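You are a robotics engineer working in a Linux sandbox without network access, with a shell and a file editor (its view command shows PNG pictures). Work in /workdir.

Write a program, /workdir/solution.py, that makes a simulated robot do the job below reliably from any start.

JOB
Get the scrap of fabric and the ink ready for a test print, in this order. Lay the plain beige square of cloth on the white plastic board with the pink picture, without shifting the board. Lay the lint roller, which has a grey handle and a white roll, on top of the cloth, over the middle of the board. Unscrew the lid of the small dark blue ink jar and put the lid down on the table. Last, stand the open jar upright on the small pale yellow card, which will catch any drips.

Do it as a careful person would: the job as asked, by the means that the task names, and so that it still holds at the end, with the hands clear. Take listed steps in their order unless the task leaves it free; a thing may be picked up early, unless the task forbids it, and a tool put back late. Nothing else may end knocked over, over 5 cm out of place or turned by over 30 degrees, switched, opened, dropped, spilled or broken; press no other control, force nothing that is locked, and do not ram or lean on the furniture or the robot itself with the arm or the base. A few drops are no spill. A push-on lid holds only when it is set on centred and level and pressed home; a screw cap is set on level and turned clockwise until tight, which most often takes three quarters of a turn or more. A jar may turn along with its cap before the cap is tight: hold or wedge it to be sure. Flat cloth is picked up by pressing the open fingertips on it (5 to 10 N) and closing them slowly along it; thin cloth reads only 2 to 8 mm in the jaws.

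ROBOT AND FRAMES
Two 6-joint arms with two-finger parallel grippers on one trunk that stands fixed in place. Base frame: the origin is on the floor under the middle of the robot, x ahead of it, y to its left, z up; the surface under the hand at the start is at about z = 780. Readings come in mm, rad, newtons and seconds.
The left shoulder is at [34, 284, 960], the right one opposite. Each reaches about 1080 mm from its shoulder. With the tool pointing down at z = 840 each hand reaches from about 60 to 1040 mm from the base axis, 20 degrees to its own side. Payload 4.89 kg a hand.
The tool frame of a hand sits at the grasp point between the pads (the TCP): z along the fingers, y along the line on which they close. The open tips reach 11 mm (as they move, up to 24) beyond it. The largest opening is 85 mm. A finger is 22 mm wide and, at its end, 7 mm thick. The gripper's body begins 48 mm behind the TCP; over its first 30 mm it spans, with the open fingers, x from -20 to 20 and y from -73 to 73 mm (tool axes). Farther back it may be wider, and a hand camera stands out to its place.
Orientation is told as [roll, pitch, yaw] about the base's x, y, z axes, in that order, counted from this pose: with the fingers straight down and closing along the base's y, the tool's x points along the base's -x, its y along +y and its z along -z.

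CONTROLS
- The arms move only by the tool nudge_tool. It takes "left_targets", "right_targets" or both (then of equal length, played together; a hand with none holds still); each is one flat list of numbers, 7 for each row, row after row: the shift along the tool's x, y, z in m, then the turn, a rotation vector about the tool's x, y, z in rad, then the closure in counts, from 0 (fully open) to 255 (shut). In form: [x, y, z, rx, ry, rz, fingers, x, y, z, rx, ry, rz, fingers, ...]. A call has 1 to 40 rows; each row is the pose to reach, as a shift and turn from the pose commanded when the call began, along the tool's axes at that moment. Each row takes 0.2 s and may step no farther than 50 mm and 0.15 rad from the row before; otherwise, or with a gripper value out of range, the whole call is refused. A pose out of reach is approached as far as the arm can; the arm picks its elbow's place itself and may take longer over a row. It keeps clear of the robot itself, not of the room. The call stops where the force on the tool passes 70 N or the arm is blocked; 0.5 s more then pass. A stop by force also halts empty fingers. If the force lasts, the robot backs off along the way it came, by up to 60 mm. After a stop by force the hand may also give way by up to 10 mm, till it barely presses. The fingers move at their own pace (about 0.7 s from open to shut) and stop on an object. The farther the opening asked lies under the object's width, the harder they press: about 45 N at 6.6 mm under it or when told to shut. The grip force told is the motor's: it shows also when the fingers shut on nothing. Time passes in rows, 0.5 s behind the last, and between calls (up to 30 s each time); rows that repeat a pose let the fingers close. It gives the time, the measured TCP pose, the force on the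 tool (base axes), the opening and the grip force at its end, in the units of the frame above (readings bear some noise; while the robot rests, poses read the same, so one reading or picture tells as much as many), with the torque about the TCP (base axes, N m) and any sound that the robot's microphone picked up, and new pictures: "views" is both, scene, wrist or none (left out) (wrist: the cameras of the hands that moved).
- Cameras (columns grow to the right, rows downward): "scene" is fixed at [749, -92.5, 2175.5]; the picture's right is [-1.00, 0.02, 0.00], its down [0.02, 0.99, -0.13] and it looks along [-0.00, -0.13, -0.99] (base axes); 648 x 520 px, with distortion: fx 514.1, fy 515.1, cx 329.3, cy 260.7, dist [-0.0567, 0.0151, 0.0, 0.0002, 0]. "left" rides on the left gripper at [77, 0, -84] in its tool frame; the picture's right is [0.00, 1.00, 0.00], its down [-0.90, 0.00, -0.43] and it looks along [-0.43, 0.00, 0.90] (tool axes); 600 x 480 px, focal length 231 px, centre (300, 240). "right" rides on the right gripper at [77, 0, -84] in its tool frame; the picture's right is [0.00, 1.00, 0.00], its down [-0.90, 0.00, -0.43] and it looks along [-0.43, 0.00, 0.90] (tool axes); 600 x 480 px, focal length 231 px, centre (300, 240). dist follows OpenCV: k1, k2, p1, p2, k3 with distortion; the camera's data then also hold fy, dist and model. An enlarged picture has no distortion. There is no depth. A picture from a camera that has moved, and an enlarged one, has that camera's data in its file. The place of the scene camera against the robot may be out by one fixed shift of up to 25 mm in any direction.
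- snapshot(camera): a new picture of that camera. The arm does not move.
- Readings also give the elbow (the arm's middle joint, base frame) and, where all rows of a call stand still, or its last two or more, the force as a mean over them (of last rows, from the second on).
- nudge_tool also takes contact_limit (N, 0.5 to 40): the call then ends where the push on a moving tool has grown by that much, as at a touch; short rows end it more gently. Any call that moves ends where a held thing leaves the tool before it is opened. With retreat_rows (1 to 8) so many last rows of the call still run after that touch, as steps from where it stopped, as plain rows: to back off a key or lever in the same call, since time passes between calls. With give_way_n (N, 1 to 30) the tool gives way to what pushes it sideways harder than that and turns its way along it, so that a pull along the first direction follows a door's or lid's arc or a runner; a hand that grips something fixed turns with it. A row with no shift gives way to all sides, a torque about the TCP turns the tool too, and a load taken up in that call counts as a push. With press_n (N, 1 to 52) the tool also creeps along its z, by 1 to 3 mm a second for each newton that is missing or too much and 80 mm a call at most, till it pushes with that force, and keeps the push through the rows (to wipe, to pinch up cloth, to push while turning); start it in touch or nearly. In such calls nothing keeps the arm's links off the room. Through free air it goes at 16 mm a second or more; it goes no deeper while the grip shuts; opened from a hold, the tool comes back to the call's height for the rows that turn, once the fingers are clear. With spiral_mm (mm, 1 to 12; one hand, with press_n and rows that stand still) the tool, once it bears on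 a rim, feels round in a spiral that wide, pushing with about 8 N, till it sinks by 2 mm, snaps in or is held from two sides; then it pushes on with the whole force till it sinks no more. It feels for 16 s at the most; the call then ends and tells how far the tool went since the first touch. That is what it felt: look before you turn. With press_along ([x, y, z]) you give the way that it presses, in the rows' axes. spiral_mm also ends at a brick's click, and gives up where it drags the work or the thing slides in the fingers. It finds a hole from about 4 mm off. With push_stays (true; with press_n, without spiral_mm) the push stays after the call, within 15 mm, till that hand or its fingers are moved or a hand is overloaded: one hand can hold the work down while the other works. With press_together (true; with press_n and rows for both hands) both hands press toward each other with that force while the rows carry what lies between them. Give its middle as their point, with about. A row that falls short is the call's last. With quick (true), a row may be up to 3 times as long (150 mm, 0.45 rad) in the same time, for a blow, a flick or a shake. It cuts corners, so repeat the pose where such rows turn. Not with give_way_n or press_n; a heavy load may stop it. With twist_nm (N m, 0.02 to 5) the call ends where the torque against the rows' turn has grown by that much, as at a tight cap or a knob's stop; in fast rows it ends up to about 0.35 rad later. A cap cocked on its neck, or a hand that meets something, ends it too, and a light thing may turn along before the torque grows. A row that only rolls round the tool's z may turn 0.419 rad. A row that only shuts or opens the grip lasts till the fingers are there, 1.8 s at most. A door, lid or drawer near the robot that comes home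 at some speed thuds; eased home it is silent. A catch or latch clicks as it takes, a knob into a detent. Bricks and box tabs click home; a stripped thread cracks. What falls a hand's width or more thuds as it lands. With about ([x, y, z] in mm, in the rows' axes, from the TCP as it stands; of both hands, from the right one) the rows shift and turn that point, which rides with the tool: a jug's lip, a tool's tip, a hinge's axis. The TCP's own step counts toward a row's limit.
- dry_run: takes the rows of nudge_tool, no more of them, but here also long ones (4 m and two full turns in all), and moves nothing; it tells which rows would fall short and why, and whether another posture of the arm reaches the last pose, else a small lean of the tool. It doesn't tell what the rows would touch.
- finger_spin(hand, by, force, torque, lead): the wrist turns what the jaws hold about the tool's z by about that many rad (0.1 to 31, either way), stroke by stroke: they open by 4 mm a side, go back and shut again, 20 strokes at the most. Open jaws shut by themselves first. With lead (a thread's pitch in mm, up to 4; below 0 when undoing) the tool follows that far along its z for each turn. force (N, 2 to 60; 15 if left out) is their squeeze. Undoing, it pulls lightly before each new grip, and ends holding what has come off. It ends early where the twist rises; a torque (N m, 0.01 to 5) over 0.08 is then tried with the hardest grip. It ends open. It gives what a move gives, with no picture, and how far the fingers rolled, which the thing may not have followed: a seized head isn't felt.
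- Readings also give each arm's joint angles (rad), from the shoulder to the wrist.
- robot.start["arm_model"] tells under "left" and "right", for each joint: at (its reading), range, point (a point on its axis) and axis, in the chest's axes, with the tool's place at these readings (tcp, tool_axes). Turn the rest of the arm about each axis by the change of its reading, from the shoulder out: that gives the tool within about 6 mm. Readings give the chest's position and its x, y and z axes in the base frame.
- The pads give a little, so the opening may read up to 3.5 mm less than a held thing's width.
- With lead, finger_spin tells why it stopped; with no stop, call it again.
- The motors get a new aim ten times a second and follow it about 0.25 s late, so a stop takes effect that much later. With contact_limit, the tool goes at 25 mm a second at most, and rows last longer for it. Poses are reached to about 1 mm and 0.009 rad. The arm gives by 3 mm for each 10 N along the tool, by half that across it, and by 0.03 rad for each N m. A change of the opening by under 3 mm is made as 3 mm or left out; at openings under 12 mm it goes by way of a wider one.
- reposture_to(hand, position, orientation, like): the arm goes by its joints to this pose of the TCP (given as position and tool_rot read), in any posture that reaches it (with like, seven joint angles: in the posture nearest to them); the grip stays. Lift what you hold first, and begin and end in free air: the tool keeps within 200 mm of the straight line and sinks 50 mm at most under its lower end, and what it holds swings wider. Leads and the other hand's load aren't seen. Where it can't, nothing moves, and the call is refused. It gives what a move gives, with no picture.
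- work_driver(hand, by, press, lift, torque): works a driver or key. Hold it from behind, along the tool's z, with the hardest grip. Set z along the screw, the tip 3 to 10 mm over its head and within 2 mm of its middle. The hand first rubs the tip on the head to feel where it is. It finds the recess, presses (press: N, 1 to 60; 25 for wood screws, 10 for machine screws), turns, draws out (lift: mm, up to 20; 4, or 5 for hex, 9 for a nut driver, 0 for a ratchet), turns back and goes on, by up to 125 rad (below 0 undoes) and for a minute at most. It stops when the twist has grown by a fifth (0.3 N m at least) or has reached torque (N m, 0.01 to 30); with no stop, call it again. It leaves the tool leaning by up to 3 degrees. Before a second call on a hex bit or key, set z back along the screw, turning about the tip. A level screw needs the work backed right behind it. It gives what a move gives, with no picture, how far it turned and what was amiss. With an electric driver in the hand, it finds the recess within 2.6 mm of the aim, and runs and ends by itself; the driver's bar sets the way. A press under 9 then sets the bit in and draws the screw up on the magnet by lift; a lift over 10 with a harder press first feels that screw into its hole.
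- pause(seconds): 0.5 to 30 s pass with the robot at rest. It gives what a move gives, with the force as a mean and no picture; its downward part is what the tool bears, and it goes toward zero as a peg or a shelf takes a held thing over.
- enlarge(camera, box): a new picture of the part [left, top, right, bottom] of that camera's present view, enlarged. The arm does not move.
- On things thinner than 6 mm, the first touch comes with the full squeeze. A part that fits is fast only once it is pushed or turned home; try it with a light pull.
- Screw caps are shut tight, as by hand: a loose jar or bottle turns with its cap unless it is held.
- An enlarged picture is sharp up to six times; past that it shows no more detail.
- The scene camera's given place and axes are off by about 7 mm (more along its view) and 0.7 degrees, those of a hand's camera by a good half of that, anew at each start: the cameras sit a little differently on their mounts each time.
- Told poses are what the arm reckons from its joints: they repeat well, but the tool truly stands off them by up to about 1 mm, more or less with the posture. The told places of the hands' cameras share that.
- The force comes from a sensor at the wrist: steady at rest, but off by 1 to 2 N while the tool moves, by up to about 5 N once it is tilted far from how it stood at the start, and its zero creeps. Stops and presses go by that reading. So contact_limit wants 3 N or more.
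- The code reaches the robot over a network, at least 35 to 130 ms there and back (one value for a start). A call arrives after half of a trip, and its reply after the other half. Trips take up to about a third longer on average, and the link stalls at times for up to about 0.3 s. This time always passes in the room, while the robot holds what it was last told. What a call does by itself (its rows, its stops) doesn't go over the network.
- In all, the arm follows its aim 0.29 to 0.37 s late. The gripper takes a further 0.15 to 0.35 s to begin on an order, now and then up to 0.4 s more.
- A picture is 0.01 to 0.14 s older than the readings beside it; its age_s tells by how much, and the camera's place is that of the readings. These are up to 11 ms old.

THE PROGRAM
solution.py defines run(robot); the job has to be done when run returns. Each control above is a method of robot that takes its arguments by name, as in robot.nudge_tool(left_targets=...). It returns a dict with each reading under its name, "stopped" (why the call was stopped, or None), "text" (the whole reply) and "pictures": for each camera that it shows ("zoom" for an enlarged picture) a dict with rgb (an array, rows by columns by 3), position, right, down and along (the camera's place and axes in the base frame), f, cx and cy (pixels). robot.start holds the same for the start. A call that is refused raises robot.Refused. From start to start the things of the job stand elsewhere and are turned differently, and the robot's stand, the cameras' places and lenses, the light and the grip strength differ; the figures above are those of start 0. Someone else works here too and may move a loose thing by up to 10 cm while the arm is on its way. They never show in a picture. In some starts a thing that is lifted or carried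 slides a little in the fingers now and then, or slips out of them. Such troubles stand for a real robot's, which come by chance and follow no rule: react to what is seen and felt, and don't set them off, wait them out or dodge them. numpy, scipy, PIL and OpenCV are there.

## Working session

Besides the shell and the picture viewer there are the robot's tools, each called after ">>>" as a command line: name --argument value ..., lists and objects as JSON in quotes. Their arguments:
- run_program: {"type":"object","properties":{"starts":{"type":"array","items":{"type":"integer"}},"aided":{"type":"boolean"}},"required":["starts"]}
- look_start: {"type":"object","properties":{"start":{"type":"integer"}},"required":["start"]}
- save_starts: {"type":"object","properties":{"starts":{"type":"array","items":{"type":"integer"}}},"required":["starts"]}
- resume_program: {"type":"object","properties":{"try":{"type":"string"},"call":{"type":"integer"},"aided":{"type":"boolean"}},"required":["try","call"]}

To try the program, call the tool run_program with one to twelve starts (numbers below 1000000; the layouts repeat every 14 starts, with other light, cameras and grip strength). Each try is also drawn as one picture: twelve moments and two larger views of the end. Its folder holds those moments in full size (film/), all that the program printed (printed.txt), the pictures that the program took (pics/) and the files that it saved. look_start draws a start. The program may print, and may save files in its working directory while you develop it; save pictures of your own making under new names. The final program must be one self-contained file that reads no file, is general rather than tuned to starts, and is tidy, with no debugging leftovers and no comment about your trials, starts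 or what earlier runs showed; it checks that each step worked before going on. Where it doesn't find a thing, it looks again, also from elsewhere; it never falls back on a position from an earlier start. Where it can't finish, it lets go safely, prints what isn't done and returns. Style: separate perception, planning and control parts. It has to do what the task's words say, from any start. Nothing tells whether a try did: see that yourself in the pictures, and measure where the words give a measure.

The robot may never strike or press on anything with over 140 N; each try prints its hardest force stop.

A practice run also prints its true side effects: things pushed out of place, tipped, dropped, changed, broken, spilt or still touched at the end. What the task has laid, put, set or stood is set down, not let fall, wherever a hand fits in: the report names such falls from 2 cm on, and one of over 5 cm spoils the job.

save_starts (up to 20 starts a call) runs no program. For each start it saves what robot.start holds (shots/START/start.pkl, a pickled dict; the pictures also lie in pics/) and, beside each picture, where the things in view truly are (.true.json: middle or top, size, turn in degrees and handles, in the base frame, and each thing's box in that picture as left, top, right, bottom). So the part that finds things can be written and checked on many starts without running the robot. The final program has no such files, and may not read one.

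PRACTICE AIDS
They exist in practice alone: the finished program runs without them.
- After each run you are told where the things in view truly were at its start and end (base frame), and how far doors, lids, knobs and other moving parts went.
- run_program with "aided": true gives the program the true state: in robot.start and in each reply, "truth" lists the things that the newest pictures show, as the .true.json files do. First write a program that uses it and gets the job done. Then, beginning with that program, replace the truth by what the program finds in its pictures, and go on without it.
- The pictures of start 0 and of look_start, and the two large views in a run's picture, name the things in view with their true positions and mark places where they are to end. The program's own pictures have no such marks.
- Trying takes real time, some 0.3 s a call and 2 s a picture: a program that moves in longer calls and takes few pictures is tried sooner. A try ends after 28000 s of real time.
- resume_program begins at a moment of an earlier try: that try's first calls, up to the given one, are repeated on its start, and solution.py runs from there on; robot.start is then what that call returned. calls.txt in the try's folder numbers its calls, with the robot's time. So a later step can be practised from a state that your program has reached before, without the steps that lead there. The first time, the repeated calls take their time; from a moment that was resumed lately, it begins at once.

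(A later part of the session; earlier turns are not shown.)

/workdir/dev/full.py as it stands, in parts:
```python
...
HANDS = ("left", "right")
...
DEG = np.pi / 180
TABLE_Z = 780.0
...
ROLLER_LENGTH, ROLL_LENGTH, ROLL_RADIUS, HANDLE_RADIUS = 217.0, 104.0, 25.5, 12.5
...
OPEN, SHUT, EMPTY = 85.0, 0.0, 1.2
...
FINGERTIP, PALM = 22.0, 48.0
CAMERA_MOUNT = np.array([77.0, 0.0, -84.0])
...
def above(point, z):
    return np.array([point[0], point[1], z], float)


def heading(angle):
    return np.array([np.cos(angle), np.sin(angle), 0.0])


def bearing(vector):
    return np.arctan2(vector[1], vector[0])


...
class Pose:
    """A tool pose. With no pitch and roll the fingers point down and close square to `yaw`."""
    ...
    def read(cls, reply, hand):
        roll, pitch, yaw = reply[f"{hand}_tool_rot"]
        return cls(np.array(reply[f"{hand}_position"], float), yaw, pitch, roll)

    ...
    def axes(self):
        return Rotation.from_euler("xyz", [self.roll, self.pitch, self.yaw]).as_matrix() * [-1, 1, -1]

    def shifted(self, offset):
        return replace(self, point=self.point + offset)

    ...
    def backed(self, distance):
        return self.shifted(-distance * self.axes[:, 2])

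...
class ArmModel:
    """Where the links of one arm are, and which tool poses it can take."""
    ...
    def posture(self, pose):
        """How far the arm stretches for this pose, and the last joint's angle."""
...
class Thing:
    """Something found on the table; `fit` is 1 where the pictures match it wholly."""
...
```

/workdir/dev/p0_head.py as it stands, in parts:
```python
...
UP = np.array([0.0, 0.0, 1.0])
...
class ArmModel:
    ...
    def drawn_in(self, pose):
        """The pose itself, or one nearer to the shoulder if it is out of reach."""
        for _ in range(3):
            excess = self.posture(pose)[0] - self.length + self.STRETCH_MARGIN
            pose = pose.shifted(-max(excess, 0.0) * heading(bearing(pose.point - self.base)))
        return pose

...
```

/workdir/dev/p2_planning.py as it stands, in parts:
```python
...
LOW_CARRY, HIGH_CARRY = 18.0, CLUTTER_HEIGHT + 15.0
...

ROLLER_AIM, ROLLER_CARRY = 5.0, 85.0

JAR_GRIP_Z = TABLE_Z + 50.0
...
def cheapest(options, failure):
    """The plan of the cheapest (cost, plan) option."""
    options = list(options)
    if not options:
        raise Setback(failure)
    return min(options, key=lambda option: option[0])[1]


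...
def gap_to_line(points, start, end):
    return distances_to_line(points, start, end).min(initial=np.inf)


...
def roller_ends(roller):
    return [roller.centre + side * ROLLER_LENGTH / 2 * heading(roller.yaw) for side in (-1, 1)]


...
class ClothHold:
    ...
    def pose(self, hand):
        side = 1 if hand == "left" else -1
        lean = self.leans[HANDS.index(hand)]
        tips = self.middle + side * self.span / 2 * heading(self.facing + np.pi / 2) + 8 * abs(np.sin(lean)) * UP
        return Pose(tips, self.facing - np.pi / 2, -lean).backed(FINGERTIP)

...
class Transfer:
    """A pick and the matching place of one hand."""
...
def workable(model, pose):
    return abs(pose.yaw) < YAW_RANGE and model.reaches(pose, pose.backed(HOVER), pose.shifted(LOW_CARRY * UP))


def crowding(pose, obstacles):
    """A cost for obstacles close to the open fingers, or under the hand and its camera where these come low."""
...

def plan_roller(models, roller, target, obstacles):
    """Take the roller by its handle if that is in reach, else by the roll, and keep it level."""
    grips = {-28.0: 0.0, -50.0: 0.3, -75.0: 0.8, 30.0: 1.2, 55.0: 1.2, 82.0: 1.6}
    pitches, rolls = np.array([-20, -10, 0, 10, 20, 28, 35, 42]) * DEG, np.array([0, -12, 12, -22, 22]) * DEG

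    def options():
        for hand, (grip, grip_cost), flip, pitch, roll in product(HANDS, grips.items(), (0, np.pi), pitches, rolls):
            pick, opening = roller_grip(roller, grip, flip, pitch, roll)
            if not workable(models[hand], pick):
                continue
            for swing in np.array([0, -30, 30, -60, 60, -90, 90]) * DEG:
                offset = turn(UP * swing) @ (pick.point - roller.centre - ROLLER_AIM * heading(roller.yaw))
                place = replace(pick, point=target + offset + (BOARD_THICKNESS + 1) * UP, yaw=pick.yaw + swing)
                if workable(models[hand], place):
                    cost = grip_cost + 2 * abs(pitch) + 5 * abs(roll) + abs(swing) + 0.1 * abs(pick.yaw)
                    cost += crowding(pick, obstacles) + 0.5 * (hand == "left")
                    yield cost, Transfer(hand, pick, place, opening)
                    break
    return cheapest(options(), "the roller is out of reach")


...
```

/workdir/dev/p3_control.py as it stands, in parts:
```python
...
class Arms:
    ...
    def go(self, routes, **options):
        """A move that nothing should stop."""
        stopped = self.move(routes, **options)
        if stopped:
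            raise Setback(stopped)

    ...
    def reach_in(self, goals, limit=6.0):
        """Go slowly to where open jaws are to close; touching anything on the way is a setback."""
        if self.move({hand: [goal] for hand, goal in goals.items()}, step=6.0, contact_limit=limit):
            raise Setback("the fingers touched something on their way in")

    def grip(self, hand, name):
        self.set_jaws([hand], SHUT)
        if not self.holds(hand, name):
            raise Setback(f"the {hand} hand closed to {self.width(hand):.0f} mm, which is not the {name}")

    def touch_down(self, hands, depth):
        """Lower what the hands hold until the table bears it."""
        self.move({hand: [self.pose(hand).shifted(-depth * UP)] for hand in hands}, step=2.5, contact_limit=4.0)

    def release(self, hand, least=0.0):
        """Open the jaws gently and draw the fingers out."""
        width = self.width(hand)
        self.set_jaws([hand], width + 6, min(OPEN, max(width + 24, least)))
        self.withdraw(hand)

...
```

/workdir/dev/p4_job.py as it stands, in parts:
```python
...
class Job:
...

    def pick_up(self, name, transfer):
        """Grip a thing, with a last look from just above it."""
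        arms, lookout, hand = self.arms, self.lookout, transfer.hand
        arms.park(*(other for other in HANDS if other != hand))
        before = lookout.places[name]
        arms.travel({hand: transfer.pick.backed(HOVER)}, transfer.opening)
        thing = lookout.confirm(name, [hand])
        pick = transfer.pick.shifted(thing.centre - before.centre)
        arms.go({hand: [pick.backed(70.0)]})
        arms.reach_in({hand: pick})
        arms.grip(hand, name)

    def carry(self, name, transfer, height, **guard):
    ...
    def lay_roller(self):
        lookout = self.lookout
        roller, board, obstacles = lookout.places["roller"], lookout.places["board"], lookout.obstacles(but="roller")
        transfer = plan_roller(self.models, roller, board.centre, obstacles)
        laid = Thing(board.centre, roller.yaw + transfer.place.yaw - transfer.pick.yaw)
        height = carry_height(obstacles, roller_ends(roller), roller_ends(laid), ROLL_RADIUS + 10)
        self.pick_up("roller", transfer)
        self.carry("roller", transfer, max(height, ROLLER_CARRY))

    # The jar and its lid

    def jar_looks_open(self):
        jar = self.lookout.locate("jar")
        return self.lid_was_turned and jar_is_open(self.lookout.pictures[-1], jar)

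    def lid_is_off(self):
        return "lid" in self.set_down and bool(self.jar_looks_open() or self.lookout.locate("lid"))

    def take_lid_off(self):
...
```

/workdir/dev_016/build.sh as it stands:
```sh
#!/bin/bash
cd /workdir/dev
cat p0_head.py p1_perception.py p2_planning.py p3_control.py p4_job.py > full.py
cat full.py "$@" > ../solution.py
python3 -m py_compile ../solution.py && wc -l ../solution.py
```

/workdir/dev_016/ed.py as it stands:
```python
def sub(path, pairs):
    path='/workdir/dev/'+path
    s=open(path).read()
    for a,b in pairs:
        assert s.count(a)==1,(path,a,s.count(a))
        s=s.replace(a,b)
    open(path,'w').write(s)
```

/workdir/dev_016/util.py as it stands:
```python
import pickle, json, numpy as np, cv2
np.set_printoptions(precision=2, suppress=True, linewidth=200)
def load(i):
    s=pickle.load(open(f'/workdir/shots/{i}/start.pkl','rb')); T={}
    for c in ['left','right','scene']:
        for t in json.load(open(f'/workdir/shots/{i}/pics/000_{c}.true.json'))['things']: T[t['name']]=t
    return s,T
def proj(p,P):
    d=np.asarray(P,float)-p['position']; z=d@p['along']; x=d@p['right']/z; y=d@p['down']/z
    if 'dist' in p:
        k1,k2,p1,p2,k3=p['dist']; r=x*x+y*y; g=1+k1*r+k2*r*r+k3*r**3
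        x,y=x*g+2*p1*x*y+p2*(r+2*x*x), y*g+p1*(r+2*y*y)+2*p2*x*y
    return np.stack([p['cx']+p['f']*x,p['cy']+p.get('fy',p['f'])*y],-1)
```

View /workdir/runs/020_start499999/pics/045_right.png

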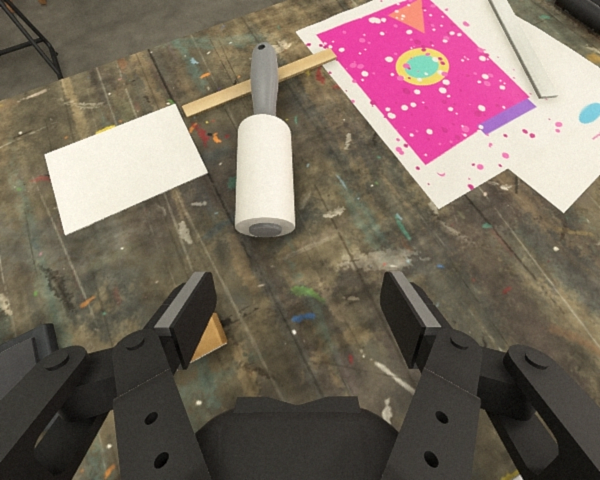

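```bash
cd /workdir/dev; python3 - <<'E'
from ed import sub
sub('p2_planning.py',[
('''ROLLER_AIM, ROLLER_CARRY = 5.0, 85.0
''','''ROLLER_AIM, ROLLER_CARRY, ROLLER_DRAG = 5.0, 85.0, 70.0
'''),
('''def plan_roller(models, roller, target, obstacles):
    """Take the roller by its handle if that is in reach, else by the roll, and keep it level."""
''','''def camera_clears(pose, roller):
    camera = pose.point + pose.axes @ CAMERA_MOUNT
    aside = gap_to_line(camera[None, :2], *roller_ends(roller))
    return np.hypot(aside, camera[2] - TABLE_Z - ROLL_RADIUS) > ROLL_RADIUS + 25


def plan_roller(models, roller, target, obstacles):
    """Take the roller by its handle if that is in reach, else by the roll, and keep it level; None if neither is."""
'''),
("np.array([-20, -10, 0, 10, 20, 28, 35, 42])","np.array([-28, -20, -10, 0, 10, 20, 28, 35, 42])"),
("            if not workable(models[hand], pick):\n                continue","            if not (workable(models[hand], pick) and camera_clears(pick, roller)):\n                continue"),
('''    return cheapest(options(), "the roller is out of reach")
''','''    return min(options(), key=lambda option: option[0], default=(0, None))[1]


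def plan_roller_drag(models, roller, obstacles):
    """Shut fingertips, leaning far out, come down on the roller's near end and draw it along its axis."""
    def options():
        for hand, end, side, inset in product(HANDS, (-1, 1), (-1, 1), (16.0, 24.0, 32.0)):
            way = end * heading(roller.yaw)
            top = above(roller.centre + (ROLLER_LENGTH / 2 - inset) * way, TABLE_Z + 2 * ROLL_RADIUS)
            yaw = bearing(top - models[hand].base) + side * 120 * DEG
            touch = Pose(top, yaw, 35 * DEG, -side * 45 * DEG).backed(FINGERTIP)
            drawn = touch.shifted(ROLLER_DRAG * way)
            if workable(models[hand], touch) and workable(models[hand], drawn):
                cost = crowding(touch, obstacles) + crowding(drawn, obstacles) - inset / 10
                yield cost, Transfer(hand, touch, drawn, SHUT)
    return cheapest(options(), "the roller is out of reach")
'''),
])
E
./build.sh; cat > /tmp/x.py <<'E'
import sys; sys.path.insert(0,'/workdir/dev')
exec(open('/workdir/dev/full.py').read())
from util import load
none=np.zeros((0,2))
d=lambda *a: np.degrees(a).round().astype(int).tolist()
for side in (-1,1):
    p=Pose(np.zeros(3),side*120*DEG,35*DEG,-side*45*DEG); print(p.axes.T.round(2))
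for i in (3,12,7):
  s,T=load(i); M={h:ArmModel(s,h) for h in HANDS}
  r0=Thing(above(T['lint roller']['centre'],0),np.radians(T['lint roller']['yaw'])); b=above(T['plastic board']['centre'],0)
  for dist,a,dy in product((100,75),(-45,-20,0,20,45,70),(-10,0,10)):
    r=Thing(r0.centre+dist*heading(a*DEG),r0.yaw+dy*DEG)
    p=plan_roller(M,r,b,none)
    if p: 
        if p.pick.pitch<-21*DEG and dy==0: print(i,dist,a,dy,'grip',p.hand,round((p.pick.point-r.centre)@heading(r.yaw)),d(p.pick.yaw,p.pick.pitch,p.pick.roll))
        continue
    try:
        p=plan_roller_drag(M,r,none); print(i,dist,a,dy,'drag',p.hand,round((p.pick.backed(-FINGERTIP).point-r.centre)@heading(r.yaw)),d(p.pick.yaw),round(M[p.hand].posture(p.pick)[0]-M[p.hand].length), bool(plan_roller(M,Thing(r.centre+p.place.point-p.pick.point,r.yaw),b,none)))
    except Setback: print(i,dist,a,dy,'FAIL')
E
python3 /tmp/x.py
```

```text
1242 ../solution.py
[[ 0.41  0.71  0.57]
 [ 0.41 -0.7   0.58]
 [ 0.82 -0.   -0.58]]
[[ 0.41 -0.71  0.57]
 [-0.41 -0.7  -0.58]
 [ 0.82  0.   -0.58]]
3 100 -20 -10 drag right 76 [-104] -13 True
3 100 -20 0 drag right 77 [-105] -23 True
3 100 0 -10 FAIL
3 100 0 0 drag right 84 [-103] -13 True
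3 100 0 10 drag right 76 [-104] -16 True
3 100 20 -10 FAIL
3 100 20 0 drag right 93 [-101] -14 True
3 100 20 10 drag right 84 [-102] -18 True
3 100 45 -10 FAIL
3 100 45 0 drag right 77 [-99] -12 True
3 100 45 10 drag right 76 [-100] -21 True
3 100 70 -10 drag left 76 [-143] -30 True
3 75 -20 -10 drag right 76 [-103] -33 True
3 75 0 -10 drag right 76 [-102] -21 True
3 75 20 -10 drag right 76 [-101] -17 True
3 75 20 0 drag right 77 [-101] -28 True
3 75 45 -10 drag right 76 [-99] -24 True
3 75 70 -10 drag left 76 [-144] -28 True
3 75 70 0 grip right 90 [-27, -28, 22]
12 100 -45 0 grip right -51 [-7, -28, 0]
12 100 -20 0 grip right -80 [-7, -28, 12]
12 100 0 0 grip right -82 [-7, -28, 22]
12 100 20 0 grip right -82 [-7, -28, 22]
12 100 45 0 grip right -80 [-7, -28, 12]
12 100 70 0 grip right -76 [-7, -28, 0]
12 75 -45 0 grip right -51 [-7, -28, 0]
12 75 -20 0 grip right -76 [-7, -28, 0]
12 75 0 0 grip right -76 [-7, -28, 0]
12 75 20 0 grip right -80 [-7, -28, 12]
12 75 45 0 grip right -76 [-7, -28, 0]
12 75 70 0 grip right -51 [-7, -28, 0]
7 100 -45 0 grip right 31 [-5, -28, 0]
7 100 -20 0 grip right 83 [-5, -28, 0]
7 100 0 0 grip right 83 [-5, -28, 0]
7 100 20 0 grip right 83 [-5, -28, 0]
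7 100 45 0 grip right 56 [-5, -28, 0]
7 75 -20 0 grip right 56 [-5, -28, 0]
7 75 0 0 grip right 56 [-5, -28, 0]
7 75 20 0 grip right 56 [-5, -28, 0]
7 75 45 0 grip right 31 [-5, -28, 0]
```

```bash
cd /workdir/dev; python3 - <<'E'
from ed import sub
sub('p2_planning.py',[
('''                    cost += crowding(pick, obstacles) + 0.5 * (hand == "left")
''','''                    cost += crowding(pick, obstacles) + 0.5 * (hand == "left") + 3 * (pitch < -25 * DEG)
'''),
])
sub('p3_control.py',[
('''    def release(self, hand, least=0.0):''','''    def drag(self, hand, shift):
        """Press the fingertips down on what is under them, and draw it over the table."""
        down = [float(share) for share in -self.aim[hand].axes[2]]
        goal = self.pose(hand).shifted(shift)
        self.go({hand: [self.pose(hand)] * 4 + [goal]}, step=5.0, press_n=7.0, press_along=down)

    def release(self, hand, least=0.0):'''),
])
sub('p4_job.py',[
('''        transfer = plan_roller(self.models, roller, board.centre, obstacles)
''','''        transfer = plan_roller(self.models, roller, board.centre, obstacles)
        if transfer is None:
            self.draw_roller_nearer(plan_roller_drag(self.models, roller, obstacles))
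            return
'''),
('''    # The jar and its lid
''','''    def draw_roller_nearer(self, drag):
        arms, hand = self.arms, drag.hand
        self.approach("roller", drag)
        arms.go({hand: [drag.pick.shifted(LOW_CARRY * UP)]}, step=20.0, opening=SHUT)
        arms.touch_down([hand], 2 * LOW_CARRY)
        arms.drag(hand, drag.place.point - drag.pick.point)
        arms.go({hand: [arms.pose(hand).shifted(2 * LOW_CARRY * UP)]}, step=10.0)

    # The jar and its lid
'''),
('''    def pick_up(self, name, transfer):
        """Grip a thing, with a last look from just above it."""
        arms, lookout, hand = self.arms, self.lookout, transfer.hand
''','''    def approach(self, name, transfer):
        """Go to just above a thing and take a last look; that gives the pose in which to take it."""
        arms, lookout, hand = self.arms, self.lookout, transfer.hand
'''),
('''        pick = transfer.pick.shifted(thing.centre - before.centre)
        arms.go({hand: [pick.backed(70.0)]})
        arms.reach_in({hand: pick})
        arms.grip(hand, name)
''','''        return transfer.pick.shifted(thing.centre - before.centre)

    def pick_up(self, name, transfer):
        arms, hand, pick = self.arms, transfer.hand, self.approach(name, transfer)
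        arms.go({hand: [pick.backed(70.0)]})
        arms.reach_in({hand: pick})
        arms.grip(hand, name)
'''),
])
sub('p4_job.py',[
('''        self.approach("roller", drag)
        arms.go({hand: [drag.pick.shifted(LOW_CARRY * UP)]}, step=20.0, opening=SHUT)
''','''        over = self.approach("roller", drag).shifted(LOW_CARRY * UP)
        arms.go({hand: [self.models[hand].drawn_in(over)]}, step=20.0, opening=SHUT)
'''),
])
sub('p2_planning.py',[("yield cost, Transfer(hand, touch, drawn, SHUT)","yield cost, Transfer(hand, touch, drawn)")])
E
./build.sh dbg.py
```

```text
1303 ../solution.py
```

>>> run_program --starts '[499999]' --aided true

```text
start 499999: the program ran to its end; ended at 331 s after 133 calls; force stops 0; side effects: none; picture: runs/021_start499999/film.png
truly, at the start (base frame, mm): calico square middle [551.0, 259.0, 781.0], its own corners [[396.0, 418.0, 781.0], [394.0, 115.0, 781.0], [697.0, 106.0, 781.0], [699.0, 409.0, 781.0]], 100% lying open; plastic board middle [560.0, -162.0, 781.0], turned -91.0 degrees; lint roller middle [1072.0, -136.0, 806.0], turned 153.0 degrees; ink jar middle [760.0, 69.0, 819.0], turned -90.0 degrees; side table top [854.0, -111.0, 780.0], turned -90.0 degrees; swatch card middle [823.0, 220.0, 781.0], turned -119.0 degrees; ink jar lid middle [760.0, 69.0, 854.0], turned -90.0 degrees; mixing cup middle [916.0, 380.0, 828.0], turned -90.0 degrees
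truly, at the end (base frame, mm): calico square middle [557.0, -170.0, 783.0], its own corners [[405.0, -12.0, 782.0], [404.0, -315.0, 782.0], [671.0, -316.0, 786.0], [702.0, -25.0, 782.0]], 96% lying open; plastic board middle [560.0, -162.0, 781.0], turned -91.0 degrees; lint roller middle [554.0, -165.0, 808.0], turned 152.0 degrees; ink jar middle [827.0, 223.0, 820.0], turned -105.0 degrees; side table top [854.0, -111.0, 780.0], turned -90.0 degrees; swatch card middle [823.0, 220.0, 781.0], turned -119.0 degrees; stained rag middle [686.0, -597.0, 788.0], its own corners [[508.0, -538.0, 781.0], [603.0, -758.0, 781.0], [863.0, -640.0, 781.0], [757.0, -429.0, 782.0]], 71% lying open
The job is done.
```

>>> resume_program --try "020_start499999" --call 35 --aided true

```text
start 499999: the program ran to its end; ended at 724 s after 264 calls; force stops 0; side effects: none; picture: runs/022_start499999/film.png
truly, at the start (base frame, mm): calico square middle [551.0, 259.0, 781.0], its own corners [[396.0, 418.0, 781.0], [394.0, 115.0, 781.0], [697.0, 106.0, 781.0], [699.0, 409.0, 781.0]], 100% lying open; plastic board middle [560.0, -162.0, 781.0], turned -91.0 degrees; lint roller middle [1072.0, -136.0, 806.0], turned 153.0 degrees; ink jar middle [760.0, 69.0, 819.0], turned -90.0 degrees; side table top [854.0, -111.0, 780.0], turned -90.0 degrees; swatch card middle [823.0, 220.0, 781.0], turned -119.0 degrees; ink jar lid middle [760.0, 69.0, 854.0], turned -90.0 degrees; mixing cup middle [916.0, 380.0, 828.0], turned -90.0 degrees
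truly, at the end (base frame, mm): calico square middle [555.0, -171.0, 783.0], its own corners [[404.0, -12.0, 782.0], [403.0, -314.0, 782.0], [681.0, -318.0, 788.0], [702.0, -26.0, 782.0]], 99% lying open; plastic board middle [560.0, -162.0, 781.0], turned -91.0 degrees; lint roller middle [543.0, -207.0, 808.0], turned 157.0 degrees; ink jar middle [586.0, -148.0, 821.0], turned 176.0 degrees; side table top [854.0, -111.0, 780.0], turned -90.0 degrees; swatch card middle [823.0, 220.0, 781.0], turned -119.0 degrees; stained rag middle [686.0, -597.0, 788.0], its own corners [[508.0, -538.0, 781.0], [603.0, -758.0, 781.0], [863.0, -640.0, 781.0], [757.0, -429.0, 782.0]], 71% lying open
Setback (lay the roller on the cloth): stopped in row 19 (right hand): the held thing left the tool; the commanded pose is now the measured one
Setback (unscrew the lid and put it down): the fingers touched something on their way in
Setback (unscrew the lid and put it down): the jar slipped
Setback (unscrew the lid and put it down): the fingers touched something on their way in
Setback (unscrew the lid and put it down): the fingers touched something on their way in
Setback (unscrew the lid and put it down): the fingers touched something on their way in
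Setback (unscrew the lid and put it down): the fingers touched something on their way in
Setback (unscrew the lid and put it down): the fingers touched something on their way in
Setback (unscrew the lid and put it down): the fingers touched something on their way in
Setback (unscrew the lid and put it down): the fingers touched something on their way in
Setback (unscrew the lid and put it down): the fingers touched something on their way in
Not done: unscrew the lid and put it down; stand the jar on the card
```

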